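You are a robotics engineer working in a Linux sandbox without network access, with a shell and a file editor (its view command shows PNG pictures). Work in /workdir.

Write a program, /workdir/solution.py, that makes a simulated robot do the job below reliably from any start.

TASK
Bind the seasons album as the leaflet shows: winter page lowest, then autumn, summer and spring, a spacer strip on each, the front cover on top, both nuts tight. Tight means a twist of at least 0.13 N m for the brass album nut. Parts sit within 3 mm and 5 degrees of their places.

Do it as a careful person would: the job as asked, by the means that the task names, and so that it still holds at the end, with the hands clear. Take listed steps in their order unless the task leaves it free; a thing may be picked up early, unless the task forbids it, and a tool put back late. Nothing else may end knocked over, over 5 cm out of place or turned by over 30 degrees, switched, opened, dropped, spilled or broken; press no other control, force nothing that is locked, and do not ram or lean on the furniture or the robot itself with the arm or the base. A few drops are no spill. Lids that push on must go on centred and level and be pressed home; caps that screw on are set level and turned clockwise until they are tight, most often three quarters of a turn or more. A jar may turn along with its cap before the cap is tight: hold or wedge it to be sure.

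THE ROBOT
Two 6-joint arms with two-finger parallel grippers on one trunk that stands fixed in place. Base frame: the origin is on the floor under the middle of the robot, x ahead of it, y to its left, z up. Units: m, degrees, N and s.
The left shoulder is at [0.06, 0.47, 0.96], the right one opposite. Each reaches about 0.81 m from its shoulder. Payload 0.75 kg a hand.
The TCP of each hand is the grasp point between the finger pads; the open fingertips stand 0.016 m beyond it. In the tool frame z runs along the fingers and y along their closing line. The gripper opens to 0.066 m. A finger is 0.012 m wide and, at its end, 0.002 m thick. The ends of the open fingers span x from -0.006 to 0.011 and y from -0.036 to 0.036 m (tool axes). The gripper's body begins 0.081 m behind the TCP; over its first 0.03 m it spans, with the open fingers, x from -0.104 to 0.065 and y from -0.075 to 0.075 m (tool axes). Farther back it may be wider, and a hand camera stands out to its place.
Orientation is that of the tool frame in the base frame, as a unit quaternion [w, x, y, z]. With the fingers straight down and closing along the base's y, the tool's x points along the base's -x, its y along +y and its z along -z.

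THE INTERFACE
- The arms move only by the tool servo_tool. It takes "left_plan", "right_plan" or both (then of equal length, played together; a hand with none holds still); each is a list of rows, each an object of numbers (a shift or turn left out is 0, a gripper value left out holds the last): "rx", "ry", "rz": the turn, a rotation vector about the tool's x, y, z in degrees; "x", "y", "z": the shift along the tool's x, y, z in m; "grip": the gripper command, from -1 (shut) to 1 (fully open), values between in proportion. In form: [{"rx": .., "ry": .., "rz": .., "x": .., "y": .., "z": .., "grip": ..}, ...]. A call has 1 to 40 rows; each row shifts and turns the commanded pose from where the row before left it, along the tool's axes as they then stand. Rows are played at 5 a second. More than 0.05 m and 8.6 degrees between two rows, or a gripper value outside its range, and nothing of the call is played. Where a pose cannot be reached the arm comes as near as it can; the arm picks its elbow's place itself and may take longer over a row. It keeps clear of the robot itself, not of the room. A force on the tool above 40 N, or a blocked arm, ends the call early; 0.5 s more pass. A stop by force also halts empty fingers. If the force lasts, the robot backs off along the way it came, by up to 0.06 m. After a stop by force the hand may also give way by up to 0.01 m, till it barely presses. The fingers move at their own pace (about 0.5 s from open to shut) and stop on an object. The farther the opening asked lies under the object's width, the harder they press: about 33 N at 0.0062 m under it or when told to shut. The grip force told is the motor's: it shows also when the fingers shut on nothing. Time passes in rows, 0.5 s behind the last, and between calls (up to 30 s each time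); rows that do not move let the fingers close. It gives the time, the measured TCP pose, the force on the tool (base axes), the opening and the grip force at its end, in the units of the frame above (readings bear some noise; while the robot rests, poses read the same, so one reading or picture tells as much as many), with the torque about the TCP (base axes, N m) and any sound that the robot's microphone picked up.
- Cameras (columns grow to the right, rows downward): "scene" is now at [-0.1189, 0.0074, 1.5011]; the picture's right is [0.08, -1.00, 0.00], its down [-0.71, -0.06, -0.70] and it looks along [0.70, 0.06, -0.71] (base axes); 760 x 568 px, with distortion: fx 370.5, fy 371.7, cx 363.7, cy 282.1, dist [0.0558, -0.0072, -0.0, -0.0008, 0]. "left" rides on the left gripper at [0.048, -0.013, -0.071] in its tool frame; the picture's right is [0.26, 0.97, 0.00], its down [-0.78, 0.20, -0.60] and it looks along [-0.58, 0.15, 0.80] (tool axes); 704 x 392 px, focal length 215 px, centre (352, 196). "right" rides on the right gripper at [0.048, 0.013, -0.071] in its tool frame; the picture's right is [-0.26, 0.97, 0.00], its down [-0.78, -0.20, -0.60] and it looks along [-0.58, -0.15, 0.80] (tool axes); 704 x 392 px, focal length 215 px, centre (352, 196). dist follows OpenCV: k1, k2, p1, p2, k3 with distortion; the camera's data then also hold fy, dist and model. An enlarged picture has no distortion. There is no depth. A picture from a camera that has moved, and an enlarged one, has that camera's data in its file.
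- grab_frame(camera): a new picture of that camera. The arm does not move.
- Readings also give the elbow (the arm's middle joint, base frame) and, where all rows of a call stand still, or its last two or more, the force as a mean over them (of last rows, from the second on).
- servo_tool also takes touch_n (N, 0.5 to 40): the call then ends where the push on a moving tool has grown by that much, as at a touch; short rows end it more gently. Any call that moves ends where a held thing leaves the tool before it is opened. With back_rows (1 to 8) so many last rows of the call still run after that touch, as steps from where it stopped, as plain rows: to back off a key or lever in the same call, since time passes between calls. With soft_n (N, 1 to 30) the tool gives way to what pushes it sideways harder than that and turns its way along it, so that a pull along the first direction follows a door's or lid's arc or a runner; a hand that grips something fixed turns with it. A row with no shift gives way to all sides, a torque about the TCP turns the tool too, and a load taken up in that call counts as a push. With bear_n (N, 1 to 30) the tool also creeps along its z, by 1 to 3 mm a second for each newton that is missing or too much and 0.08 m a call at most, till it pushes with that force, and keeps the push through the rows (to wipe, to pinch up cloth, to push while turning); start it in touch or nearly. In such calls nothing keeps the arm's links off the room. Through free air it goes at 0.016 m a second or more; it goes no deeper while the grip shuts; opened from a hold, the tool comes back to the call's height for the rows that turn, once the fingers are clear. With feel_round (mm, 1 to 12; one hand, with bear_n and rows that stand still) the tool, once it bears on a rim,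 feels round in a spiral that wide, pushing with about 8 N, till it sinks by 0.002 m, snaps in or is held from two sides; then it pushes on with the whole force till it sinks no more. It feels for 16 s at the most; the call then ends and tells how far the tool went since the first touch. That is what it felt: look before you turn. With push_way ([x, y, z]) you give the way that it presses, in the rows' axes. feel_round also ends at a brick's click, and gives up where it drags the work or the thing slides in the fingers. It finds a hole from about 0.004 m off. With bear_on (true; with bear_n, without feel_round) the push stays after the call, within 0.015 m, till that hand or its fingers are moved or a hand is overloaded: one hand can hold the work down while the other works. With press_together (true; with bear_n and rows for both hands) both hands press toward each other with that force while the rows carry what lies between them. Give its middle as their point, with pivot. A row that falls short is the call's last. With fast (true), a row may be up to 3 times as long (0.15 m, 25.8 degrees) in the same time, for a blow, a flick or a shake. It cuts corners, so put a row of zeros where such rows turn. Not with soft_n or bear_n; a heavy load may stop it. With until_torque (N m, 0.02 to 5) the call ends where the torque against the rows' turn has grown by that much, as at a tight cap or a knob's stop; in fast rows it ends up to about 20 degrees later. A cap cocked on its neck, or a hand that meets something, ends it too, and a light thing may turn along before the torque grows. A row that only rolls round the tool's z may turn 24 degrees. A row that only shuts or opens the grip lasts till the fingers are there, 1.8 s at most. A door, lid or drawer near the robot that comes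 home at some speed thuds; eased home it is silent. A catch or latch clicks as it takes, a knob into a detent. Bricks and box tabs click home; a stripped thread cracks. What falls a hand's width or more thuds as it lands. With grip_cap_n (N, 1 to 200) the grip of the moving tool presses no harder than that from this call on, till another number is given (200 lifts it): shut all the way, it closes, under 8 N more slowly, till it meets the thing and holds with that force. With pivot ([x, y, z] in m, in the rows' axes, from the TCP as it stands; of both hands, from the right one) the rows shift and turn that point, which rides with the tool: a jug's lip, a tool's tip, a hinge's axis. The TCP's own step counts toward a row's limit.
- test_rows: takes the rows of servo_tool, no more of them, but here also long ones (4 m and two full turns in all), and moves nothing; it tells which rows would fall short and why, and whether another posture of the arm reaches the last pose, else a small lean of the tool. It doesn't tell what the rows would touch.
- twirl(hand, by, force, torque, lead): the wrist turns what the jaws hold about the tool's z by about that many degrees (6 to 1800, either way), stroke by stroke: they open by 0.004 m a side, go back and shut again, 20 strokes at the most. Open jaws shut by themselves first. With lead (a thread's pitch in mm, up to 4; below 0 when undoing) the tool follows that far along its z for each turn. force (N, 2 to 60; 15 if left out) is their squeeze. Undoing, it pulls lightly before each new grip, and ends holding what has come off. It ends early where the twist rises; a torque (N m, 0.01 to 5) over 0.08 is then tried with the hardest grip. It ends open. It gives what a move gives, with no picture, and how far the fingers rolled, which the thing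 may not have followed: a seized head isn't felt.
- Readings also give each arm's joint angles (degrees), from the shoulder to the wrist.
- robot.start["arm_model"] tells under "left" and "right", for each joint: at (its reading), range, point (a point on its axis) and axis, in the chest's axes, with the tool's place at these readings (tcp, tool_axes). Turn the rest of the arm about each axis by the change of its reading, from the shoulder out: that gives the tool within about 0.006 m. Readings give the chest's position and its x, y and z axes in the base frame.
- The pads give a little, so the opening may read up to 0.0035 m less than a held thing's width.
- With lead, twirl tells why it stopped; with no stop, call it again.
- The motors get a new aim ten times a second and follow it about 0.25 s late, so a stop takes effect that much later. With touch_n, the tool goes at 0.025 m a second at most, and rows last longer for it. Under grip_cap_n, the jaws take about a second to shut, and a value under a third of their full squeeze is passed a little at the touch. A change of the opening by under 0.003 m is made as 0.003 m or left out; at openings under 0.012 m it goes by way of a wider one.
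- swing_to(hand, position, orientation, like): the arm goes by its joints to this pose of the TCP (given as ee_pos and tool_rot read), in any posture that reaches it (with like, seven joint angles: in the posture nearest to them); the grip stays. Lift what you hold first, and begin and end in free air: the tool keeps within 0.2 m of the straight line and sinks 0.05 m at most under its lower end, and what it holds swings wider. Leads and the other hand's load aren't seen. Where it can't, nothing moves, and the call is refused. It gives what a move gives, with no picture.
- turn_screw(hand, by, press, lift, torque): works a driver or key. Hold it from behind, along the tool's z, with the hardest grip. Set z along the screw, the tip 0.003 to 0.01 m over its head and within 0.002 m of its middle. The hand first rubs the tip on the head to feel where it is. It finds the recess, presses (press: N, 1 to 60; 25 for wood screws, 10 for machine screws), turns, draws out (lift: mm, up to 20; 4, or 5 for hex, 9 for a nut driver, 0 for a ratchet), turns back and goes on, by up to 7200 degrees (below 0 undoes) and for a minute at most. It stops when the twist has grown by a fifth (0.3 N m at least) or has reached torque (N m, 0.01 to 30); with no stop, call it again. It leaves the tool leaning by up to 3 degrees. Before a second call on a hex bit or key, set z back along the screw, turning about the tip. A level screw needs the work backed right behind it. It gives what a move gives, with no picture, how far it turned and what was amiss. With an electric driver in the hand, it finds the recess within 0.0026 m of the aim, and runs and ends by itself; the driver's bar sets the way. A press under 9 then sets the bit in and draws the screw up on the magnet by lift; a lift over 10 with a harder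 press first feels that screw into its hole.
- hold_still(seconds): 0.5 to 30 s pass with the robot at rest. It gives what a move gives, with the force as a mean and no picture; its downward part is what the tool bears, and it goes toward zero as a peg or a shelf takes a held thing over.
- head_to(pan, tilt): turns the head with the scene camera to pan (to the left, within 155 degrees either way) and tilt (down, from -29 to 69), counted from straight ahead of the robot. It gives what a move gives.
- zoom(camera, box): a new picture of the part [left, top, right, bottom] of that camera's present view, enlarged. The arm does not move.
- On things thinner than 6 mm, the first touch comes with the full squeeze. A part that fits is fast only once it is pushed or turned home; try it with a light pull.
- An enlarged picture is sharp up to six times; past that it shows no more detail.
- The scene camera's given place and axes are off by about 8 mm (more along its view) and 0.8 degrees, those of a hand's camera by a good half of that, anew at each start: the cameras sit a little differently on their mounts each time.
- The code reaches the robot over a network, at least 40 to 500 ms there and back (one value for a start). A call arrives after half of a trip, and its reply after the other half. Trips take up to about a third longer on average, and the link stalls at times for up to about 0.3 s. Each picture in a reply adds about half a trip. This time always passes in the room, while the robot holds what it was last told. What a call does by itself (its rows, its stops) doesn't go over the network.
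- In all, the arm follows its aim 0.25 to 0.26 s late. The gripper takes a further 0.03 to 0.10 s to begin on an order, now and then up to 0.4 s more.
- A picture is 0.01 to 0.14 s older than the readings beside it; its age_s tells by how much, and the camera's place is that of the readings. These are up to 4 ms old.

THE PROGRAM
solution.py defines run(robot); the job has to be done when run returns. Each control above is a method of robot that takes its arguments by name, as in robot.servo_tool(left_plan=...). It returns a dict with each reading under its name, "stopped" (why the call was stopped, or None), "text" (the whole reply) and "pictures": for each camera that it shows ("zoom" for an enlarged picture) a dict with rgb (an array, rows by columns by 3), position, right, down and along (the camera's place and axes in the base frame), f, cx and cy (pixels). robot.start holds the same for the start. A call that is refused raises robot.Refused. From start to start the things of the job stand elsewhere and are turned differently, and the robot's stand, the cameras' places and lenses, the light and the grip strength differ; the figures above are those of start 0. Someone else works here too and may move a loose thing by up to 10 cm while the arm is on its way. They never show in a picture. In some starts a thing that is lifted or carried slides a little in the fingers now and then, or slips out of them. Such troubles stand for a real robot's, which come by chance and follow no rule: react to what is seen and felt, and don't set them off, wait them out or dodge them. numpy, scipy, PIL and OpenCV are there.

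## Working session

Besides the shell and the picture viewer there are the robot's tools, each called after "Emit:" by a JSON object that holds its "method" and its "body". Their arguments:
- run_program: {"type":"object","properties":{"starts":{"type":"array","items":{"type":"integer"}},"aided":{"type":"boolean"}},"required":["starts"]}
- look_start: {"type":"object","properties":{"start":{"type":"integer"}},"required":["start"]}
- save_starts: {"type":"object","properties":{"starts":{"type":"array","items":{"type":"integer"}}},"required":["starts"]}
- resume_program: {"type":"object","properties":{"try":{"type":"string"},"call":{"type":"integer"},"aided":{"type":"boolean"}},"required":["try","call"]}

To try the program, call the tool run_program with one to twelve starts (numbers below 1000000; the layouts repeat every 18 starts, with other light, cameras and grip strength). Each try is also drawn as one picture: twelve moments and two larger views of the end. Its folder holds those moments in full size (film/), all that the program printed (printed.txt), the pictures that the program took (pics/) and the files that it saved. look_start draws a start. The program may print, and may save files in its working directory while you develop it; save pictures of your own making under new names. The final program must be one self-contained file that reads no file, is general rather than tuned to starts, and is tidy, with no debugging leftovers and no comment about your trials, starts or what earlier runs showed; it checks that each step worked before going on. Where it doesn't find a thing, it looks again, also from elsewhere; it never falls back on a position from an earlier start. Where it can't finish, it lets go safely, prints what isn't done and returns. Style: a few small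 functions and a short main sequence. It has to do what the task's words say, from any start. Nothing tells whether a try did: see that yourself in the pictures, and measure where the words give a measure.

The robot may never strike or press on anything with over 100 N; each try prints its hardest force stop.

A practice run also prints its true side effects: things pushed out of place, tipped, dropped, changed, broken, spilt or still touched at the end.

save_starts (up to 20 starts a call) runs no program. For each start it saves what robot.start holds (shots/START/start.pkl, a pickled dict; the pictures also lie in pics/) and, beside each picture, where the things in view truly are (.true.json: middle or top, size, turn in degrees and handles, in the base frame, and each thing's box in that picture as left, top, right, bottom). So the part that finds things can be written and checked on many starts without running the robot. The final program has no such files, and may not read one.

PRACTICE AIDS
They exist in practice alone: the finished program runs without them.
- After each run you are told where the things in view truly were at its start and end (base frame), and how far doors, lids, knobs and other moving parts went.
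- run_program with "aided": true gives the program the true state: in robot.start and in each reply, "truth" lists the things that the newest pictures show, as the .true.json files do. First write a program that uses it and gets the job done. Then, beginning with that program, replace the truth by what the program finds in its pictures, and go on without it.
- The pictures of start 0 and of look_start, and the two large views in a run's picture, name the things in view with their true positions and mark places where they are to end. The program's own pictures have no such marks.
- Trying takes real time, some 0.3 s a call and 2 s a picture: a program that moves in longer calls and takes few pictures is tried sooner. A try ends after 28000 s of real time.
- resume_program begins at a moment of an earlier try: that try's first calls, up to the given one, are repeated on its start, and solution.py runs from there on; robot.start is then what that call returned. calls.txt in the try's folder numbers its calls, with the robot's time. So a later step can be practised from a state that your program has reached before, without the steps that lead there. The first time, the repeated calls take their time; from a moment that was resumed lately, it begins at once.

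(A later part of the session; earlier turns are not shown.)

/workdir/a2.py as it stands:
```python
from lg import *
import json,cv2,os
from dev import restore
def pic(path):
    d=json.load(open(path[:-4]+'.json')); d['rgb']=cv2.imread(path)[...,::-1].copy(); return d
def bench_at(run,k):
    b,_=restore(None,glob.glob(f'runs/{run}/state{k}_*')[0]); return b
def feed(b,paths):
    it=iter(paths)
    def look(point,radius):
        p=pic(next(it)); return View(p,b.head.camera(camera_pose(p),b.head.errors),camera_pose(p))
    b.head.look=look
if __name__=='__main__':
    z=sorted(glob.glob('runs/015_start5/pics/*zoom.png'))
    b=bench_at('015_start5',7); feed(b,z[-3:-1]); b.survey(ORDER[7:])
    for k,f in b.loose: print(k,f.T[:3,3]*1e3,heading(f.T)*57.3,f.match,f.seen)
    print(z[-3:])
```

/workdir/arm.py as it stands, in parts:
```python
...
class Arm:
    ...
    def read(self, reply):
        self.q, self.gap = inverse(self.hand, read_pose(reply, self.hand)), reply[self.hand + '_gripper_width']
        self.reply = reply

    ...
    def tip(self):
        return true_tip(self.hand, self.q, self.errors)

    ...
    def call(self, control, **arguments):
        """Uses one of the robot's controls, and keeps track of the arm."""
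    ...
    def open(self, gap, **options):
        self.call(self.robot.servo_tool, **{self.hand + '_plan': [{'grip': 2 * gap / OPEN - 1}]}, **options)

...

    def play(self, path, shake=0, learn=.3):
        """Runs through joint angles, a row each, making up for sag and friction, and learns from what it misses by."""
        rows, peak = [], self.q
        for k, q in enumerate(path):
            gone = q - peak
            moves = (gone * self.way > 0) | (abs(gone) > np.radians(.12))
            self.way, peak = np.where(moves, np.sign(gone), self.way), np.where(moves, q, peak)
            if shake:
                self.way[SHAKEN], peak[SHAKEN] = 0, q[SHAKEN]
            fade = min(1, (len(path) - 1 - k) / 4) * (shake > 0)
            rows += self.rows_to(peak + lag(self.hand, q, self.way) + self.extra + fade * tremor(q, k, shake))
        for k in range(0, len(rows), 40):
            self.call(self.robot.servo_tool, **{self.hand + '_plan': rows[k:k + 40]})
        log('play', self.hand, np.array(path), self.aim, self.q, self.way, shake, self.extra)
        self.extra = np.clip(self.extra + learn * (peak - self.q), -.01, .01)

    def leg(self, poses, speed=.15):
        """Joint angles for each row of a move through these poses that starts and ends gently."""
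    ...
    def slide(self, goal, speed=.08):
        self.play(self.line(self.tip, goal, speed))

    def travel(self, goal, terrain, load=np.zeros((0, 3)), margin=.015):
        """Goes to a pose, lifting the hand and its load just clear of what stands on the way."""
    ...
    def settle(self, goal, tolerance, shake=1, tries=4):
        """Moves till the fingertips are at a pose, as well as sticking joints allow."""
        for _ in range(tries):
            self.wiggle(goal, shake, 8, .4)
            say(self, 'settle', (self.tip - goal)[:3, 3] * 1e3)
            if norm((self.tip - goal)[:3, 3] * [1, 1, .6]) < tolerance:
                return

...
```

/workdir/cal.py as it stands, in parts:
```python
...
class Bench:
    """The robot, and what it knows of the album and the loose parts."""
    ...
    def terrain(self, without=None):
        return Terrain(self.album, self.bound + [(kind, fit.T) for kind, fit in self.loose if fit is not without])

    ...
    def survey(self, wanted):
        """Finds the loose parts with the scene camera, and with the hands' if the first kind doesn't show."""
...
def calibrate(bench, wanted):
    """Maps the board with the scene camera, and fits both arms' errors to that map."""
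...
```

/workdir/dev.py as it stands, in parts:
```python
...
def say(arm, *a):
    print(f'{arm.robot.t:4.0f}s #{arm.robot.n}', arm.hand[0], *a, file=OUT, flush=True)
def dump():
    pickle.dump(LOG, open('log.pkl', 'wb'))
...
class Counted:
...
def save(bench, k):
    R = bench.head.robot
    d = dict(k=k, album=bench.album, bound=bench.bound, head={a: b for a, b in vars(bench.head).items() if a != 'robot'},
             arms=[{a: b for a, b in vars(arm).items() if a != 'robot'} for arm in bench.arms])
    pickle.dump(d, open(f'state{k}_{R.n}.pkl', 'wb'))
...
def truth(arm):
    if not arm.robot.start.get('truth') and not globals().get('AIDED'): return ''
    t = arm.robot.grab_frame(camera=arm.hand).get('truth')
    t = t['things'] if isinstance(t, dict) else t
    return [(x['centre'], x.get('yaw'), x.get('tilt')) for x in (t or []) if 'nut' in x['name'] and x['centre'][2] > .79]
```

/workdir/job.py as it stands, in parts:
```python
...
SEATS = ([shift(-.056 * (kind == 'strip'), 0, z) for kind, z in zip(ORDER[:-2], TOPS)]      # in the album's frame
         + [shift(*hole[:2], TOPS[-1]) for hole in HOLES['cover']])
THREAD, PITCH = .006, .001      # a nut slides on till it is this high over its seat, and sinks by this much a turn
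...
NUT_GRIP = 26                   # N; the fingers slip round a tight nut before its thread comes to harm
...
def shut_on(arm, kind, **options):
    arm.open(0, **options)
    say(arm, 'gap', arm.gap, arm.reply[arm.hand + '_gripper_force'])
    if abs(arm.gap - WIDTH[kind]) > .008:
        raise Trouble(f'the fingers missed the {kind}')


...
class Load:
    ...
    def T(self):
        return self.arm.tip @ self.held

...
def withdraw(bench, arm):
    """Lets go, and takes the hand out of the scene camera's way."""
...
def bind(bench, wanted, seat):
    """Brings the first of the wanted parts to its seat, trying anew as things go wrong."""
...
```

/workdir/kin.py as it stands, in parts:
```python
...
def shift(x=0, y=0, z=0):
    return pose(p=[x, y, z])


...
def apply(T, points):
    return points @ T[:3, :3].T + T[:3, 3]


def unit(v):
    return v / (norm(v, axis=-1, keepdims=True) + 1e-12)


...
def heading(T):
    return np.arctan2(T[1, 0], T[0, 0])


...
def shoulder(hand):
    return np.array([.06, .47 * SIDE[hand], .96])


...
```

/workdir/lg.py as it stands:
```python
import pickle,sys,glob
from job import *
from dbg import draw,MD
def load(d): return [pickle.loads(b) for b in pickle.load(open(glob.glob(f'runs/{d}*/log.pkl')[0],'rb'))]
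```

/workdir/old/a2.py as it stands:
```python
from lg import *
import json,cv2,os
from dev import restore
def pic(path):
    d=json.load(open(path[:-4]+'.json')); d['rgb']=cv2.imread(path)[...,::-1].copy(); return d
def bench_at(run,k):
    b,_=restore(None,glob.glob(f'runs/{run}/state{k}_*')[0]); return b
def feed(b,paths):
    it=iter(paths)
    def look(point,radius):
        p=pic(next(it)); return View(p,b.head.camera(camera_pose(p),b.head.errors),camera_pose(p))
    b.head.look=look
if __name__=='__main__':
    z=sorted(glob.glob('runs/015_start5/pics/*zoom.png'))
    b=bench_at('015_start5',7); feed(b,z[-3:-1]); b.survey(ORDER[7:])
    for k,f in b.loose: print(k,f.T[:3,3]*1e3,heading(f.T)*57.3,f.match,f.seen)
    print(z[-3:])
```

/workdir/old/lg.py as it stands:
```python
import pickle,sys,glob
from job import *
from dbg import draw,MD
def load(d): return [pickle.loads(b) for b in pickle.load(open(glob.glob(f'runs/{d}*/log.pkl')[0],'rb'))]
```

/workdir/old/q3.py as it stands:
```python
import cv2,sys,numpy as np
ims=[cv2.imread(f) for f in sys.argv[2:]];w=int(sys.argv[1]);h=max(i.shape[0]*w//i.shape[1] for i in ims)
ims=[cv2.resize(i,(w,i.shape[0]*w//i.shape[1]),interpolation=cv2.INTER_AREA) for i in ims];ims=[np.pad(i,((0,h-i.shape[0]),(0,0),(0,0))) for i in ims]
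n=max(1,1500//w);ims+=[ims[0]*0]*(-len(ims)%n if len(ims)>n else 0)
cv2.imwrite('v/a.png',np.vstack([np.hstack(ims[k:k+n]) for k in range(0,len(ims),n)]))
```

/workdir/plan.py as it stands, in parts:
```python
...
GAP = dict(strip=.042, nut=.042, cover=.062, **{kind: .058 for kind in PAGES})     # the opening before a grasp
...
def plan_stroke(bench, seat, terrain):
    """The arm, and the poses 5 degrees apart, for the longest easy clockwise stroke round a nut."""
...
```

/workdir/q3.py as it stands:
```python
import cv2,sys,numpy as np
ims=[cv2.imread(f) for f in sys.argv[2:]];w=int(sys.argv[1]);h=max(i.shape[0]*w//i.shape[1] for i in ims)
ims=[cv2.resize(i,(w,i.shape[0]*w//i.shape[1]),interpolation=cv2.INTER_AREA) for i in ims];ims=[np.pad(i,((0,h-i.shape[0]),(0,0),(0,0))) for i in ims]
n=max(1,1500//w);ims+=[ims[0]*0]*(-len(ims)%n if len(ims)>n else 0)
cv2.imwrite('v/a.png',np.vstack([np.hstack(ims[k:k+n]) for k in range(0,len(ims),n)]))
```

```bash
cd /workdir && cat > s2.py <<'E'
import re,glob,sys,numpy as np
ORDER=['winter','strip','autumn','strip','summer','strip','spring','strip','cover','nut','nut']
BOT=[0,3,12,15,24,27,36,39,48,58,58]
want=set(sys.argv[2:])
for d in sorted(glob.glob(f'runs/{sys.argv[1]}_*')):
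    saves=sorted((int(f.split('_')[-1][:-4]),int(f.split('state')[1].split('_')[0])) for f in glob.glob(d+'/state*'))
    out={};
    for l in open(d+'/say.txt'):
        m=re.match(r'\s*(\d+)s #(\d+) (\w) (\w+) (.*)',l)
        if not m: continue
        n=int(m[2]);k=max([k for c,k in saves if c<n],default=0)
        if m[4]=='stage':
            v=np.array([float(x) for x in re.findall(r'-?\d+\.?\d*',m[5])]);h=v[1:].reshape(-1,3)
            out.setdefault(k,[]).append(f'[{62-BOT[k]-v[0]:.0f}]{62-BOT[k]-h[0,2]:.0f}/{62-BOT[k]-h[-1,2]:.0f}({h[:,0].mean():.1f},{h[0,1]:.1f}/{h[-1,1]:.1f})')
        if m[4]=='plan' and 'stroke' not in m[5] and k in out: out[k].append('|')
    for k,v in out.items():
        if f'{d.split("start")[1]}:{k}' in want: print(d[5:],k,ORDER[k],' '.join(v[:11]))
E
python3 s2.py 023 0:5 10:1 10:2 10:4 10:6 4:2 4:7 5:3 5:5 7:1 7:5 7:7 7:8 1:4 1:6 4:1
```

```text
023_start0 5 strip [5]2/2(1.9,-0.2/-0.1) [5]4/4(0.9,-0.1/-0.0) [17]11/10(2.6,-1.7/-1.6) [23]11/10(3.1,-1.8/-1.8) | [5]2/3(1.5,0.6/0.7) [15]12/12(1.1,-0.0/-0.1) [25]23/23(1.6,-0.4/-0.3) [36]30/31(1.0,-0.6/-0.4) [37]30/31(1.9,0.4/0.0)
023_start1 4 summer [5]5/5(1.1,-0.1/-0.1) [13]12/12(0.2,0.3/0.1) [20]17/16(1.2,-0.4/-0.6) [24]21/20(1.0,-0.3/-0.8) [28]24/22(1.1,-0.8/-1.0) [30]26/24(0.8,-0.8/-1.1) [32]28/27(1.0,-0.8/-1.0) [35]30/28(0.6,-0.9/-1.4) [36]30/29(0.8,-0.8/-1.2) [37]31/29(0.0,-0.7/-1.2) [37]31/30(-0.4,-2.3/-2.5)
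023_start1 6 spring [5]4/4(0.4,-0.3/-0.2) [12]12/12(0.1,0.4/0.4) [20]12/14(1.3,1.2/0.9) [20]21/21(-0.9,-0.3/-0.2) [28]27/27(-0.6,-0.3/-0.1)
023_start10 1 strip [5]4/4(-0.0,-0.2/-0.1) [17]12/11(-0.3,0.9/1.2) [24]10/10(0.3,3.3/3.3) | [5]1/1(-2.5,-3.0/-3.4) [5]1/1(1.2,-2.0/-2.3) [5]1/1(0.5,0.6/0.3) [5]4/4(-0.2,-0.9/-0.8) [17]17/18(-0.9,-0.6/-0.2) [30]31/31(-1.9,-0.1/0.0) [44]44/43(-0.8,-0.8/-1.0)
023_start10 2 autumn [5]5/5(0.2,-0.8/-0.9) [13]12/10(1.0,-0.4/-1.0) [18]15/11(1.2,-0.1/-1.2) [19]15/11(0.8,-0.3/-1.3) [19]15/11(1.0,-0.6/-1.5) [19]15/11(0.7,-1.2/-1.8)
023_start10 4 summer [5]3/2(1.1,0.7/0.3) [10]5/4(1.2,-0.5/-0.6) [12]8/6(0.5,-0.8/-1.0) [14]11/11(1.1,-0.5/-0.6) [19]12/11(1.0,-0.6/-1.2) [19]15/14(1.0,-0.5/-0.7) [22]18/18(0.7,-0.2/-0.6) [26]21/21(0.9,-0.8/-0.9) [29]25/25(0.1,0.4/0.0) [33]29/29(1.0,-0.9/-1.1) [37]35/35(0.5,-0.9/-1.0)
023_start10 6 spring [5]5/5(-0.0,-0.0/0.0) [13]11/11(1.0,0.3/0.1) [19]10/13(1.0,0.5/-0.1) [18]20/21(-0.9,-1.0/-1.1) [28]26/26(1.0,-0.0/0.0)
023_start4 1 strip [5]8/8(-0.0,0.8/0.7) [21]28/17(3.6,1.8/0.2) [30]26/26(2.0,1.1/0.7) [39]26/28(1.5,0.3/0.1) | [34]36/41(-1.2,0.9/1.6) [49]52/52(-0.4,-0.1/0.1) [61]59/61(-0.3,-0.5/-0.3)
023_start4 2 autumn [5]4/4(0.1,0.5/0.4) [12]10/11(0.7,0.7/0.7) [18]12/13(1.2,1.1/0.9) [20]12/13(1.1,1.1/0.9) [20]20/20(-1.1,-0.4/-0.4) [28]29/29(0.5,0.2/0.0) [37]35/36(0.4,0.9/0.8) [43]44/44(-0.8,-0.7/-0.7) [52]50/50(0.8,0.3/0.1)
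023_start4 7 strip [5]5/5(0.3,0.4/0.7) [18]12/12(1.6,-1.2/-1.1) [25]11/11(2.0,-1.1/-1.1)
023_start5 3 strip [5]6/6(0.3,-0.4/-0.3) [19]13/13(1.2,-0.6/-0.7) [26]13/13(1.5,-0.9/-0.9)
023_start5 5 strip [5]5/4(1.5,-0.3/-0.3) [17]14/13(1.1,0.2/0.1) [26]14/13(1.4,-0.2/-0.2) | | |
023_start7 1 strip [5]6/7(0.2,1.6/1.6) [19]14/12(1.0,-0.5/-0.5) [25]17/12(0.6,-0.5/-0.5)
023_start7 5 strip [5]1/1(0.1,-1.9/-2.2) [5]4/4(1.6,-0.1/-0.1) [17]12/12(2.5,-1.5/-1.3) [25]12/12(2.7,-1.6/-1.5) | [25]23/22(0.6,-0.7/-0.7) [35]34/33(1.2,-0.1/-0.2) [37]34/35(0.7,-0.1/0.1)
023_start7 7 strip [5]6/6(1.7,-0.4/-0.6) [19]12/12(1.8,-1.1/-1.3) [25]12/12(2.0,-1.3/-1.3) | [25]12/11(1.8,-1.3/-1.4) | [24]12/13(2.1,-1.0/-0.9) | [25]23/24(1.1,-1.4/-1.4)
023_start7 8 cover [5]1/1(0.3,-0.4/-0.0) [5]1/1(-0.7,0.7/0.4) [5]6/6(0.5,2.0/1.3) [14]11/11(1.4,0.0/0.0) [16]11/11(1.6,0.3/0.4)
```

```bash
cd /workdir && grep -vE "settle" runs/023_start4/say.txt | grep -A24 -m1 "plan cover" | cut -c1-150; ls runs/023_start4/pics | grep png | tail -48 | head -22 | tr '\n' ' '; cat > a5.py <<'E'
from a2 import *
b=bench_at('023_start5',5)
for z in ((369,370),(411,412)):
    feed(b,[f'runs/023_start5/pics/{n}_zoom.png' for n in z]); b.survey(ORDER[5:])
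    for k,f in b.loose:
        if k=='strip': print(k,f.T[:3,3]*1e3,heading(f.T)*57.3,f.match,f.seen)
E
OMP_NUM_THREADS=1 python3 a5.py
```

```text
1078s #610 r plan cover 6.6 0.80 True [445.28 122.15 757.04] yaw -90 -90 lean 35 az 139
1088s #613 r sight cover 0.61 0.83 [-0.98  0.22 -0.12 -0.6  -0.17 -0.15]
1088s #613 r located [-0.44  0.02  0.02 -0.03 -0.01 -0.08] 757.0577467135073
1105s #622 r gap 0.0317 33.1
1110s #624 r gap 0.0 24.0
1118s #628 l TROUBLE the right arm was stopped (stopped in row 14 (right hand): the held thing left the tool; the commanded pose is now the measured o
1118s #629 l seated cover 0.06 4 [-0.69  0.51 -0.03  0.05 -0.    0.34]
1118s #631 l TROUBLE no hand can bring the cover to the posts
1118s #632 l seated cover 0.06 3 [-0.44  0.42 -0.    0.01 -0.04  0.34]
1118s #634 r plan cover 3.8 0.52 True [488.68 -11.75 778.67] yaw -84 -90 lean 28 az 90
1129s #637 r sight cover 0.19 0.72 [-0.28  1.06  0.48  0.92 -1.76 -3.22]
1138s #641 l TROUBLE the cover is not where it should be
1138s #642 l seated cover 0.06 3 [-0.57  0.43  0.    0.03 -0.03  0.34]
1138s #644 l TROUBLE no hand can bring the cover to the posts
1138s #645 l seated cover 0.06 3 [-0.61  0.5  -0.01  0.04  0.01  0.39]
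1138s #647 r plan cover 3.8 0.52 True [488.52 -11.78 778.49] yaw -84 -90 lean 28 az 90
1149s #650 r sight cover 0.23 0.68 [-0.15  1.01  0.31  0.1  -1.61 -2.6 ]
1158s #654 l TROUBLE the cover is not where it should be
1158s #655 l seated cover 0.06 3 [-0.4   0.47 -0.    0.01 -0.01  0.4 ]
1158s #657 l TROUBLE no hand can bring the cover to the posts
1158s #658 l seated cover 0.06 3 [-0.37  0.46  0.02  0.03 -0.03  0.36]
1158s #660 l TROUBLE no hand can bring the cover to the posts
1158s #661 l seated cover 0.06 3 [-0.52  0.39 -0.01  0.01 -0.02  0.31]
1158s #663 l TROUBLE no hand can bring the cover to the posts
1158s #664 l seated cover 0.06 3 [-0.38  0.41  0.02  0.01 -0.04  0.36]
616_zoom.png 617_zoom.png 620_right.png 628_right.png 634_zoom.png 635_zoom.png 636_zoom.png 639_left.png 646_left.png 652_left.png 654_left.png 656_left.png 662_zoom.png 663_zoom.png 664_zoom.png 665_zoom.png 668_right.png 684_zoom.png 685_zoom.png 686_zoom.png 687_zoom.png 688_zoom.png strip [502.62 -37.06 756.77] 90.32812593729275 0.8145747151576327 1.0
strip [384.42 107.31 731.94] -119.56634827944895 0.8371427754992082 1.0
strip [383.18  75.98 721.52] -115.17919618748891 0.8323537357145995 1.0
strip [425.58 131.41 707.42] -127.40432120247966 0.7933696567195985 1.0
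```

```bash
cd /workdir && P=runs/023_start4/pics; ls $P | grep png | tail -27 | head -12 | tr '\n' ' '; python3 q3.py 500 $P/668_right.png $P/684_zoom.png $P/692_right.png; cat $P/684_zoom.true.json 2>/dev/null | head -c 300
```

```text
688_zoom.png 689_zoom.png 693_right.png 698_zoom.png 699_zoom.png 700_zoom.png 701_zoom.png 702_zoom.png 703_zoom.png 706_right.png 711_zoom.png 712_zoom.png [ WARN:0@0.030] global loadsave.cpp:275 findDecoder imread_('runs/023_start4/pics/692_right.png'): can't open/read file: check file path/integrity
Traceback (most recent call last):
  File "/workdir/q3.py", line 2, in <module>
    ims=[cv2.imread(f) for f in sys.argv[2:]];w=int(sys.argv[1]);h=max(i.shape[0]*w//i.shape[1] for i in ims)
                                                                   ~~~^^^^^^^^^^^^^^^^^^^^^^^^^^^^^^^^^^^^^^^
  File "/workdir/q3.py", line 2, in <genexpr>
    ims=[cv2.imread(f) for f in sys.argv[2:]];w=int(sys.argv[1]);h=max(i.shape[0]*w//i.shape[1] for i in ims)
                                                                       ^^^^^^^
AttributeError: 'NoneType' object has no attribute 'shape'
```

View /workdir/v/a.png

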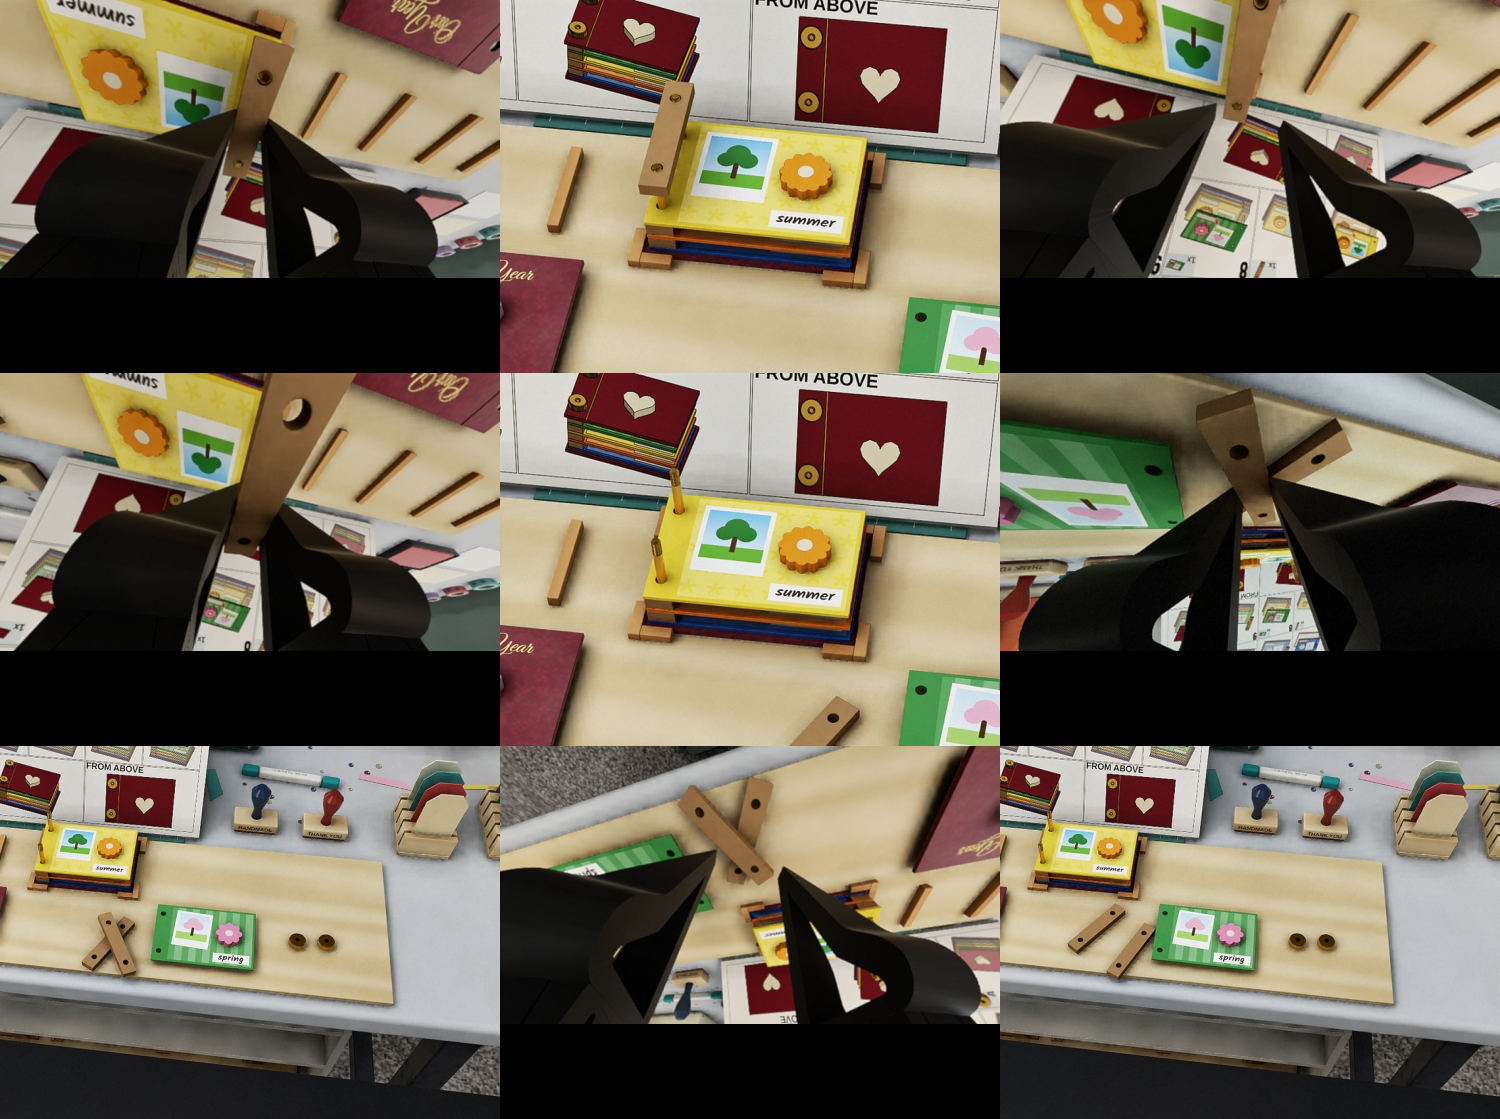

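```bash
cd /workdir && P=runs/023_start4/pics; python3 q3.py 500 $P/668_right.png $P/684_zoom.png $P/693_right.png && echo ok; sed -n '618,626p' runs/023_start4/calls.txt | cut -c1-200
```

```text
ok
618 1097.6 s servo_tool
619 1099.8 s servo_tool
620 1102.0 s servo_tool
621 1104.1 s servo_tool
622 1105.1 s servo_tool
623 1108.9 s servo_tool
624 1109.7 s servo_tool
625 1110.6 s servo_tool
626 1112.2 s servo_tool
```

View /workdir/v/a.png

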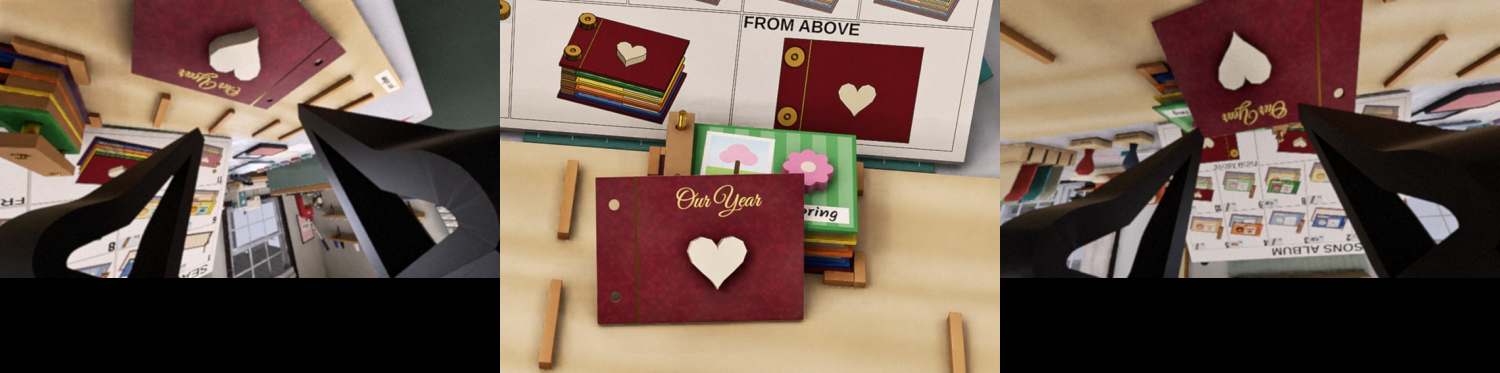

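```bash
cd /workdir && cat > s3.py <<'E'
import re,glob,sys,numpy as np,pickle
from job import *
BOT=[0,3,12,15,24,27,36,39,48,58,58]
rows=[]
for d in sorted(glob.glob(f'runs/{sys.argv[1]}_*')):
    saves=sorted((int(f.split('_')[-1][:-4]),int(f.split('state')[1].split('_')[0])) for f in glob.glob(d+'/state*'))
    A=pickle.load(open(glob.glob(d+'/state0_*')[0],'rb'))['album'];post=apply(A,np.array([-.056,0,0]))
    for l in open(d+'/say.txt'):
        m=re.match(r'\s*(\d+)s #(\d+) (\w) (\w+) (.*)',l)
        if not m: continue
        n=int(m[2]);k=max([k for c,k in saves if c<n],default=0)
        if m[4]=='stage':
            v=np.array([float(x) for x in re.findall(r'-?\d+\.?\d*',m[5])]);h=v[1:].reshape(-1,3)
            r=unit((post-shoulder('left' if m[3]=='l' else 'right'))[:2]);o=h[:,:2].mean(0)
            rows.append([k,62-BOT[k]-v[0],62-BOT[k]-h[:,2].max(),o@r,o@[-r[1],r[0]]*(1 if m[3]=='l' else -1),v[0]])
R=np.array(rows);short=R[:,1]-R[:,2]
for name,s in dict(top_ok=(R[:,1]<6)&(R[:,2]>2),top_stall=(R[:,1]<6)&(R[:,2]<=2),sh_stall=(R[:,1]>15)&(R[:,2]>9)&(R[:,2]<13.6),shaft_free=(R[:,2]>15)&(short<2)&(R[:,5]>0),shaft_slow=(R[:,2]>15)&(short>=2)&(R[:,5]>0)).items():
    print(name,s.sum(),R[s,3:5].mean(0).round(2),R[s,3:5].std(0).round(2))
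E
python3 s3.py 023; cat exp.py | head -60
```

```text
top_ok 59 [0.25 0.46] [0.62 0.69]
top_stall 31 [1.78 0.61] [2.17 2.6 ]
sh_stall 32 [1.67 0.25] [0.81 0.64]
shaft_free 101 [ 0.16 -0.01] [0.78 1.6 ]
shaft_slow 30 [1.11 0.2 ] [0.4  0.99]
def send(arm, aims):
    rows = []
    for aim in aims:
        step = untwist(inv(forward(arm.hand, arm.aim)) @ forward(arm.hand, aim))
        rows.append(dict(zip(('x', 'y', 'z', 'rx', 'ry', 'rz'), map(float, np.r_[step[:3], np.degrees(step[3:])]))))
        arm.aim = aim
    arm.servo(rows)

def run(robot):
    rng = np.random.default_rng(1)
    arms = [Arm(robot, h) for h in SIDE]
    for arm in arms: arm.swing(arm.rest)
    far = robot.start['left_ee_pos'][0] * 1e4 % 2 < 1
    arm = arms[0]
    T = pose(pointing(-.5, .7), [.6, .1, .87]) if far else pose(pointing(-.7, .3), [.42, .15, .87])
    arm.swing(T)
    print('far', far, np.degrees(arm.q))
    out = []
    variants = [(0, .57, 1.3, 10), (.35, .57, 1.3, 10), (.6, .57, 1.3, 10), (.5, .7, np.pi, 10), (1., 1.2, np.pi, 10), (.6, .8, 2.1, 10), (.45, .6, 1.6, 16)]
    for A, B, w, n in variants:
        E = []
        q0 = arm.q
        for i in range(9):
            goal = shift(*rng.uniform(-.004, .004, 3)) @ T
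            q = arm.solve(goal)
            aims = []
            for k in range(n):
                p = q0 + (q - q0) * min(1, (k + 1) / 3)
                fade = min(1, (n - 1 - k) / (n * .6))
                ph = w * k + (np.array([0, 1.57, 1.57 + 3.14, 0, 1.57, 3.14]) if w < 3 else np.array([0, 0, 3.14, 0, 0, 3.14]))
                amp = np.radians([A, A, A, B / max(.5, np.sin(q[4])), B, B])
                aims.append(p + lag(arm.hand, p, 0) + fade * amp * np.cos(ph))
            send(arm, aims)
            q0 = q
            E.append(np.r_[np.degrees(arm.q - q), (arm.tip - goal)[:3, 3] * 1e3])
        E = np.array(E)
        out.append(E)
        print(A, B, round(w, 1), n, 'mean', E.mean(0), 'sd', E.std(0))
    pickle.dump(out, open('out.pkl', 'wb'))
```

```bash
cd /workdir && cp job.py old/job_023.py && cp arm.py old/arm_023.py && cp cal.py old/cal_023.py && cp plan.py old/plan_023.py && cp vis.py old/vis_023.py && python3 - <<'E'
s=open('arm.py').read()
s=s.replace("def play(self, path, shake=0, learn=.3):","def play(self, path, shake=0, learn=.3, **options):")
s=s.replace("self.call(self.robot.servo_tool, **{self.hand + '_plan': rows[k:k + 40]})","self.call(self.robot.servo_tool, **{self.hand + '_plan': rows[k:k + 40]}, **options)")
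open('arm.py','w').write(s)
E
cat > exp.py <<'E'
def xstroke(arm, poses, limit):
    shut_on(arm, 'nut', grip_cap_n=NUT_GRIP)
    start, stop = arm.tip, ''
    try:
        arm.play(arm.leg(poses), learn=0, until_torque=limit)
    except Trouble as t:
        stop = str(t)[25:]
        say(arm, 'TEXT', arm.reply['text'][:400].replace('\n', ' '))
    axis = arm.tip[:3, 2]
    reading = axis @ arm.reply[arm.hand + '_ft_torque'] / axis[2]
    turned = -np.degrees(heading(arm.tip @ inv(start)))
    n = min(len(poses), max(2, int(round(turned / 5)) + 1))
    say(arm, 'stroke', 5 * len(poses) - 5, limit, f'turned {turned:.0f} {reading:.2f}', (arm.tip - poses[n - 1])[:3, 3] * 1e3, truth(arm)[-1:], stop[:60])
    arm.open(GAP['nut'] - .006)
    arm.play(arm.leg(poses[:n][::-1]))
    say(arm, 'back', (arm.tip - poses[0])[:3, 3] * 1e3, f'{np.degrees(heading(arm.tip @ inv(poses[0]))):.1f}')
    return turned


def run(robot):
    robot = Counted(robot)
    bench = Bench(robot)
    try:
        calibrate(bench, ORDER)
        save(bench, 0)
        seat = SEATS[9]
        bind(bench, ['nut', 'nut'] + ORDER[:9], shift(z=THREAD) @ seat)
        save(bench, 1)
        goal = bench.album @ seat
        arm, poses = plan_stroke(bench, goal, bench.terrain())
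        say(arm, 'plan stroke', 5 * len(poses) - 5, f'lean {np.degrees(np.arccos(-poses[0][2, 2])):.0f}')
        poses = [shift(z=z) @ T for z, T in zip(np.linspace(.001, 0, len(poses)), poses)]
        arm.open(GAP['nut'])
        arm.travel(shift(z=.03) @ poses[0], bench.terrain())
        arm.settle(shift(z=.02) @ poses[0], .0015, tries=3)
        arm.slide(poses[0])
        total = 0
        for _ in range(40):
            if total > 2010: break
            total += xstroke(arm, poses[:max(3, int((2040 - total) / 5) + 1)], .14)
        save(bench, 2)
        for limit in [.14] * 8 + [.1, .18, .1, .18, .22, .14]:
            total += xstroke(arm, poses[:7], limit)
            say(arm, 'total', total)
        withdraw(bench, arm)
    except Trouble as trouble:
        print(f"Not finished, as {trouble}.")
    finally:
        dump()
E
./mk.sh kin.py dev.py vis.py arm.py cal.py plan.py job.py exp.py
```

```text
1211 solution.py
```

Emit:
{"method": "run_program", "body": {"starts": [0,4,7,10], "aided": true}}

```text
start 0: the program ran to its end; ended at 588 s after 275 calls; force stops 0; side effects: none; picture: runs/024_start0/film.png
truly, at the start (base frame, m): winter page middle [0.494, 0.385, 0.763], turned -90.0 degrees; spacer strip middle [0.606, -0.085, 0.753], turned -90.0 degrees; autumn page middle [0.606, 0.22, 0.763], turned -90.0 degrees; spacer strip middle [0.606, -0.14, 0.753], turned -90.0 degrees; summer page middle [0.606, 0.385, 0.763], turned -90.0 degrees; spacer strip middle [0.606, -0.195, 0.753], turned -90.0 degrees; spring page middle [0.494, -0.12, 0.763], turned -90.0 degrees; spacer strip middle [0.606, -0.25, 0.753], turned -90.0 degrees; album front cover middle [0.477, 0.161, 0.763], turned 97.0 degrees; brass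 album nut middle [0.504, -0.24, 0.754], turned -90.0 degrees; brass album nut middle [0.492, -0.288, 0.754], turned 77.0 degrees; album board middle [0.546, 0.05, 0.748], turned -90.0 degrees; album back cover middle [0.606, 0.05, 0.782], turned -90.0 degrees
truly, at the end (base frame, m): winter page middle [0.494, 0.385, 0.763], turned -90.0 degrees; spacer strip middle [0.606, -0.085, 0.753], turned -90.0 degrees; autumn page middle [0.606, 0.22, 0.763], turned -90.0 degrees; spacer strip middle [0.606, -0.14, 0.753], turned -90.0 degrees; summer page middle [0.606, 0.385, 0.763], turned -90.0 degrees; spacer strip middle [0.606, -0.195, 0.753], turned -90.0 degrees; spring page middle [0.494, -0.12, 0.763], turned -90.0 degrees; spacer strip middle [0.606, -0.25, 0.753], turned -90.0 degrees; album front cover middle [0.477, 0.16, 0.763], turned 97.0 degrees; brass album nut middle [0.636, 0.106, 0.81], turned -167.0 degrees; brass album nut middle [0.492, -0.288, 0.754], turned 77.0 degrees; album back cover middle [0.607, 0.05, 0.782], turned -90.0 degrees; album leaflet middle [0.774, 0.11, 0.876], turned -90.0 degrees; album board middle [0.546, 0.05, 0.748], turned -90.0 degrees; craft mat middle [0.77, 0.07, 0.741], turned -90.0 degrees; card offcut middle [0.8, -0.115, 0.741], turned -168.0 degrees
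Once more, as the nut is not where it should be.
Not finished, as the fingers missed the nut.

start 4: the program ran to its end; ended at 496 s after 298 calls; force stops 0; side effects: none; picture: runs/024_start4/film.png
truly, at the start (base frame, m): winter page middle [0.444, 0.285, 0.763], turned -90.0 degrees; spacer strip middle [0.556, -0.185, 0.753], turned -90.0 degrees; autumn page middle [0.556, 0.12, 0.763], turned -90.0 degrees; spacer strip middle [0.556, -0.24, 0.753], turned -90.0 degrees; summer page middle [0.556, 0.285, 0.763], turned -90.0 degrees; spacer strip middle [0.556, -0.295, 0.753], turned -90.0 degrees; spring page middle [0.444, -0.22, 0.763], turned -90.0 degrees; spacer strip middle [0.556, -0.35, 0.753], turned -90.0 degrees; album front cover middle [0.444, 0.12, 0.764], turned -90.0 degrees; brass album nut middle [0.436, -0.344, 0.754], turned 14.0 degrees; brass album nut middle [0.454, -0.4, 0.754], turned -90.0 degrees; album board middle [0.496, -0.05, 0.748], turned -90.0 degrees; album back cover middle [0.556, -0.05, 0.782], turned -90.0 degrees; album leaflet middle [0.724, 0.01, 0.876], turned -90.0 degrees; ink pad middle [0.72, 0.37, 0.748], turned -90.0 degrees; craft mat middle [0.72, -0.03, 0.741], turned -90.0 degrees
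truly, at the end (base frame, m): winter page middle [0.444, 0.285, 0.763], turned -90.0 degrees; spacer strip middle [0.556, -0.186, 0.753], turned -90.0 degrees; autumn page middle [0.556, 0.119, 0.763], turned -90.0 degrees; spacer strip middle [0.556, -0.241, 0.753], turned -90.0 degrees; summer page middle [0.556, 0.284, 0.763], turned -90.0 degrees; spacer strip middle [0.556, -0.296, 0.753], turned -90.0 degrees; spring page middle [0.444, -0.22, 0.763], turned -90.0 degrees; spacer strip middle [0.556, -0.351, 0.753], turned -90.0 degrees; album front cover middle [0.444, 0.12, 0.764], turned -90.0 degrees; brass album nut middle [0.436, -0.344, 0.754], turned 14.0 degrees; brass album nut middle [0.586, 0.006, 0.81], turned -123.0 degrees; album back cover middle [0.556, -0.05, 0.782], turned -90.0 degrees; album leaflet middle [0.724, 0.01, 0.876], turned -90.0 degrees; album board middle [0.496, -0.05, 0.748], turned -90.0 degrees; craft mat middle [0.72, -0.03, 0.741], turned -90.0 degrees; card offcut middle [0.75, -0.215, 0.741], turned -168.0 degrees
Not finished, as the fingers missed the nut.

start 7: the program ran to its end; ended at 413 s after 183 calls; force stops 0; side effects: none; picture: runs/024_start7/film.png
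truly, at the start (base frame, m): winter page middle [0.344, 0.385, 0.763], turned -90.0 degrees; spacer strip middle [0.456, -0.085, 0.753], turned -90.0 degrees; autumn page middle [0.456, 0.22, 0.763], turned -90.0 degrees; spacer strip middle [0.456, -0.131, 0.753], turned -94.0 degrees; summer page middle [0.456, 0.385, 0.763], turned -90.0 degrees; spacer strip middle [0.456, -0.195, 0.753], turned -90.0 degrees; spring page middle [0.344, -0.12, 0.763], turned -90.0 degrees; spacer strip middle [0.456, -0.25, 0.753], turned -90.0 degrees; album front cover middle [0.344, 0.22, 0.764], turned -90.0 degrees; brass album nut middle [0.354, -0.24, 0.754], turned -90.0 degrees; brass album nut middle [0.354, -0.3, 0.754], turned -90.0 degrees; album board middle [0.396, 0.05, 0.748], turned -90.0 degrees; album back cover middle [0.456, 0.05, 0.782], turned -90.0 degrees; word stamp middle [0.57, -0.18, 0.777], turned -90.0 degrees; album leaflet middle [0.624, 0.11, 0.876], turned -90.0 degrees; craft mat middle [0.62, 0.07, 0.741], turned -90.0 degrees
truly, at the end (base frame, m): winter page middle [0.344, 0.385, 0.763], turned -90.0 degrees; spacer strip middle [0.456, -0.085, 0.753], turned -90.0 degrees; autumn page middle [0.456, 0.22, 0.763], turned -90.0 degrees; spacer strip middle [0.456, -0.131, 0.753], turned -94.0 degrees; summer page middle [0.456, 0.385, 0.763], turned -90.0 degrees; spacer strip middle [0.456, -0.195, 0.753], turned -90.0 degrees; spring page middle [0.344, -0.12, 0.763], turned -90.0 degrees; spacer strip middle [0.456, -0.25, 0.753], turned -90.0 degrees; album front cover middle [0.344, 0.22, 0.764], turned -90.0 degrees; brass album nut middle [0.486, 0.106, 0.81], turned -147.0 degrees; brass album nut middle [0.354, -0.3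, 0.754], turned -90.0 degrees; album back cover middle [0.456, 0.05, 0.782], turned -90.0 degrees; album leaflet middle [0.624, 0.11, 0.876], turned -90.0 degrees; album board middle [0.396, 0.05, 0.748], turned -90.0 degrees; craft mat middle [0.62, 0.07, 0.741], turned -90.0 degrees; card offcut middle [0.65, -0.115, 0.741], turned -168.0 degrees
Not finished, as the fingers missed the nut.

start 10: the program ran to its end; ended at 385 s after 189 calls; force stops 0; side effects: none; picture: runs/024_start10/film.png
truly, at the start (base frame, m): winter page middle [0.294, 0.285, 0.763], turned -90.0 degrees; spacer strip middle [0.406, -0.185, 0.753], turned -90.0 degrees; autumn page middle [0.406, 0.12, 0.763], turned -90.0 degrees; spacer strip middle [0.406, -0.24, 0.753], turned -90.0 degrees; summer page middle [0.406, 0.285, 0.763], turned -90.0 degrees; spacer strip middle [0.406, -0.295, 0.753], turned -90.0 degrees; spring page middle [0.294, -0.22, 0.763], turned -90.0 degrees; spacer strip middle [0.406, -0.35, 0.753], turned -90.0 degrees; album front cover middle [0.294, 0.12, 0.764], turned -90.0 degrees; brass album nut middle [0.304, -0.34, 0.754], turned -90.0 degrees; brass album nut middle [0.304, -0.4, 0.754], turned -90.0 degrees; album board middle [0.346, -0.05, 0.748], turned -90.0 degrees; album back cover middle [0.406, -0.05, 0.782], turned -90.0 degrees; album leaflet middle [0.574, 0.01, 0.876], turned -90.0 degrees; word stamp middle [0.52, -0.28, 0.777], turned -90.0 degrees; craft mat middle [0.57, -0.03, 0.741], turned -90.0 degrees
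truly, at the end (base frame, m): winter page middle [0.294, 0.285, 0.763], turned -90.0 degrees; spacer strip middle [0.406, -0.185, 0.753], turned -90.0 degrees; autumn page middle [0.406, 0.12, 0.763], turned -90.0 degrees; spacer strip middle [0.406, -0.24, 0.753], turned -90.0 degrees; summer page middle [0.406, 0.285, 0.763], turned -90.0 degrees; spacer strip middle [0.406, -0.295, 0.753], turned -90.0 degrees; spring page middle [0.294, -0.22, 0.763], turned -90.0 degrees; spacer strip middle [0.406, -0.35, 0.753], turned -90.0 degrees; album front cover middle [0.294, 0.12, 0.764], turned -90.0 degrees; brass album nut middle [0.436, 0.006, 0.81], turned -176.0 degrees; brass album nut middle [0.304, -0.4, 0.754], turned -90.0 degrees; album back cover middle [0.407, -0.05, 0.782], turned -90.0 degrees; album leaflet middle [0.574, 0.01, 0.876], turned -90.0 degrees; album board middle [0.346, -0.05, 0.748], turned -90.0 degrees; craft mat middle [0.57, -0.03, 0.741], turned -90.0 degrees; card offcut middle [0.6, -0.215, 0.741], turned -168.0 degrees
Not finished, as the fingers missed the nut.
```

```bash
cd /workdir && grep -h -m1 TEXT runs/024_start7/say.txt | cut -c1-520; for s in 0 4 7 10; do echo == $s; grep -E "stroke|back" runs/024_start$s/say.txt | sed -e 's/stroke//; s/  */ /g; s/^ *[0-9]*s//' | grep -B40 -A0 -E "" | tail -12 | cut -c1-140; done; grep -c TEXT runs/024*/say.txt
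```

```text
 407s #179 l TEXT t: 407.3 left_ee_pos: [0.4846, 0.1048, 0.8276] left_tool_rot: [0.073, -0.176, 0.982, -0.014] left_wrist_force: [-5.9, 5.8, -0.9] left_ft_torque: [-0.1, -0.17, 0.02] left_gripper_width: 0.0207 left_gripper_force: 24.9 left_joint angles: [42.7, 45.5, 0.0, 64.4, -6.2, 63.8, 65.4] left_elbow: [0.248, 0.297, 1.1279] right_ee_pos: [0.3037, -0.4991, 1.0435] right_tool_rot: [0.006, 0.014, 1.0, 0.013] righ
== 0
 #247 l 40 0.14 turned 40 -0.06 [1.78 0.12 2.96] [([0.639, 0.105, 0.811], -47.0, 2)] 
 #249 l back [ 0.34 -0.9 3.57] 0.1
 #252 l 30 0.14 turned 30 0.05 [ 2.38 -0.15 3.91] [([0.639, 0.105, 0.811], -68.0, 2)] 
 #254 l back [ 0.73 -0.78 2.46] -0.2
 #257 l 30 0.14 turned 30 0.06 [ 1.36 -0.4 2.71] [([0.637, 0.105, 0.81], -96.0, 1)] 
 #259 l back [ 0.35 -1.68 1.68] -0.0
 #262 l 30 0.14 turned 29 0.03 [ 0.85 -0.5 1.2 ] [([0.637, 0.105, 0.81], -125.0, 0)] 
 #264 l back [0.73 0.09 1.17] 0.1
 #267 l 30 0.14 turned 30 0.23 [ 1.12 -0.33 1.79] [([0.637, 0.105, 0.81], -154.0, 0)] 
 #269 l back [ 0.67 -1.45 1.51] 0.2
 #272 l 30 0.14 turned 17 -0.08 [0.83 0.69 3.54] [([0.636, 0.106, 0.811], -167.0, 1)] (stopped in row 5 (left hand): the torque grew by the 
 #274 l back [ 6.29 -3.93 20.11] -0.2
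== 4
 #270 l 30 0.14 turned 30 0.13 [ 0.03 -0.26 -1.01] [([0.587, 0.005, 0.81], -104.0, 0)] 
 #272 l back [-0.66 0.81 -2.38] 0.1
 #275 l 30 0.14 turned 30 0.16 [-0.42 0.17 -2.01] [([0.587, 0.005, 0.81], -117.0, 0)] 
 #277 l back [-0.39 1.33 -2.41] 0.2
 #280 l 30 0.14 turned 30 -0.01 [ 0.17 -0.07 -1.24] [([0.587, 0.006, 0.81], -123.0, 0)] 
 #282 l back [-1.22 -0.78 -0.75] 0.0
 #285 l 30 0.14 turned 30 0.02 [ 1.48 -1.58 0.4 ] [([0.587, 0.005, 0.81], -123.0, 0)] 
 #287 l back [ 0.21 1.25 -0.91] 0.1
 #290 l 30 0.14 turned 30 0.07 [ 2.19 -1.02 0.09] [([0.588, 0.006, 0.81], -123.0, 1)] 
 #292 l back [-0.07 1.59 0.01] 0.1
 #295 l 30 0.1 turned 11 -0.14 [-0.31 -0.27 1.1 ] [([0.586, 0.006, 0.81], -123.0, 0)] (stopped in row 4 (left hand): the torque grew by the 
 #297 l back [ 5.73 -5.45 19.57] -0.1
== 7
 #155 l 170 0.14 turned 169 0.15 [-0.17 1.32 0.23] [([0.485, 0.106, 0.811], 147.0, 0)] 
 #157 l back [-0.64 1.8 -1.35] -0.3
 #160 l 170 0.14 turned 170 0.13 [-0.33 0.7 -0.77] [([0.486, 0.106, 0.81], -22.0, 0)] 
 #162 l back [-1.12 1.73 -0.73] -0.1
 #165 l 30 0.14 turned 29 0.09 [-0.45 0.05 -0.47] [([0.486, 0.106, 0.81], -54.0, 0)] 
 #167 l back [-0.63 2.17 -0.96] -0.3
 #170 l 30 0.14 turned 30 0.08 [ 0.37 0.21 -0.54] [([0.485, 0.106, 0.81], -85.0, 0)] 
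 #172 l back [-1.47 1.46 -1. ] 0.1
 #175 l 30 0.14 turned 30 0.12 [-0.12 -0.63 -0.71] [([0.486, 0.105, 0.81], -119.0, 0)] 
 #177 l back [-0.95 1.16 -1.14] -0.1
 #180 l 30 0.14 turned 29 0.04 [-0.07 0.48 -0.47] [([0.486, 0.106, 0.81], -147.0, 0)] (stopped in row 8 (left hand): the torque grew by the 
 #182 l back [ 4.46 -4.52 11.12] 0.2
== 10
 #161 l 120 0.14 turned 120 0.10 [-0.69 -0.84 -1.07] [([0.436, 0.006, 0.81], 56.0, 0)] 
 #163 l back [ 0.6 -0.51 -0.42] 0.2
 #166 l 120 0.14 turned 120 0.08 [ 0.28 -0.67 0.05] [([0.436, 0.006, 0.81], -64.0, 0)] 
 #168 l back [ 0.1 0.48 -0.84] 0.1
 #171 l 30 0.14 turned 30 0.15 [ 1.33 -0.33 -0.65] [([0.438, 0.005, 0.81], -94.0, 1)] 
 #173 l back [-0.51 0.51 -1.02] -0.5
 #176 l 30 0.14 turned 29 0.08 [ 2.11 -0.5 -0.27] [([0.439, 0.005, 0.81], -123.0, 2)] 
 #178 l back [-0.23 -0.28 -1.34] -0.1
 #181 l 30 0.14 turned 30 0.09 [ 0.32 -0.21 -1.16] [([0.437, 0.005, 0.81], -153.0, 0)] 
 #183 l back [ 0.52 0.74 -0.46] -0.1
 #186 l 30 0.14 turned 25 -0.07 [ 1.32 0.12 -0.25] [([0.437, 0.006, 0.81], -176.0, 0)] (stopped in row 7 (left hand): the torque grew by the
 #188 l back [ 1.7 -6.42 18.5 ] -0.1
runs/024_start0/say.txt:1
runs/024_start10/say.txt:1
runs/024_start4/say.txt:1
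runs/024_start7/say.txt:1
```

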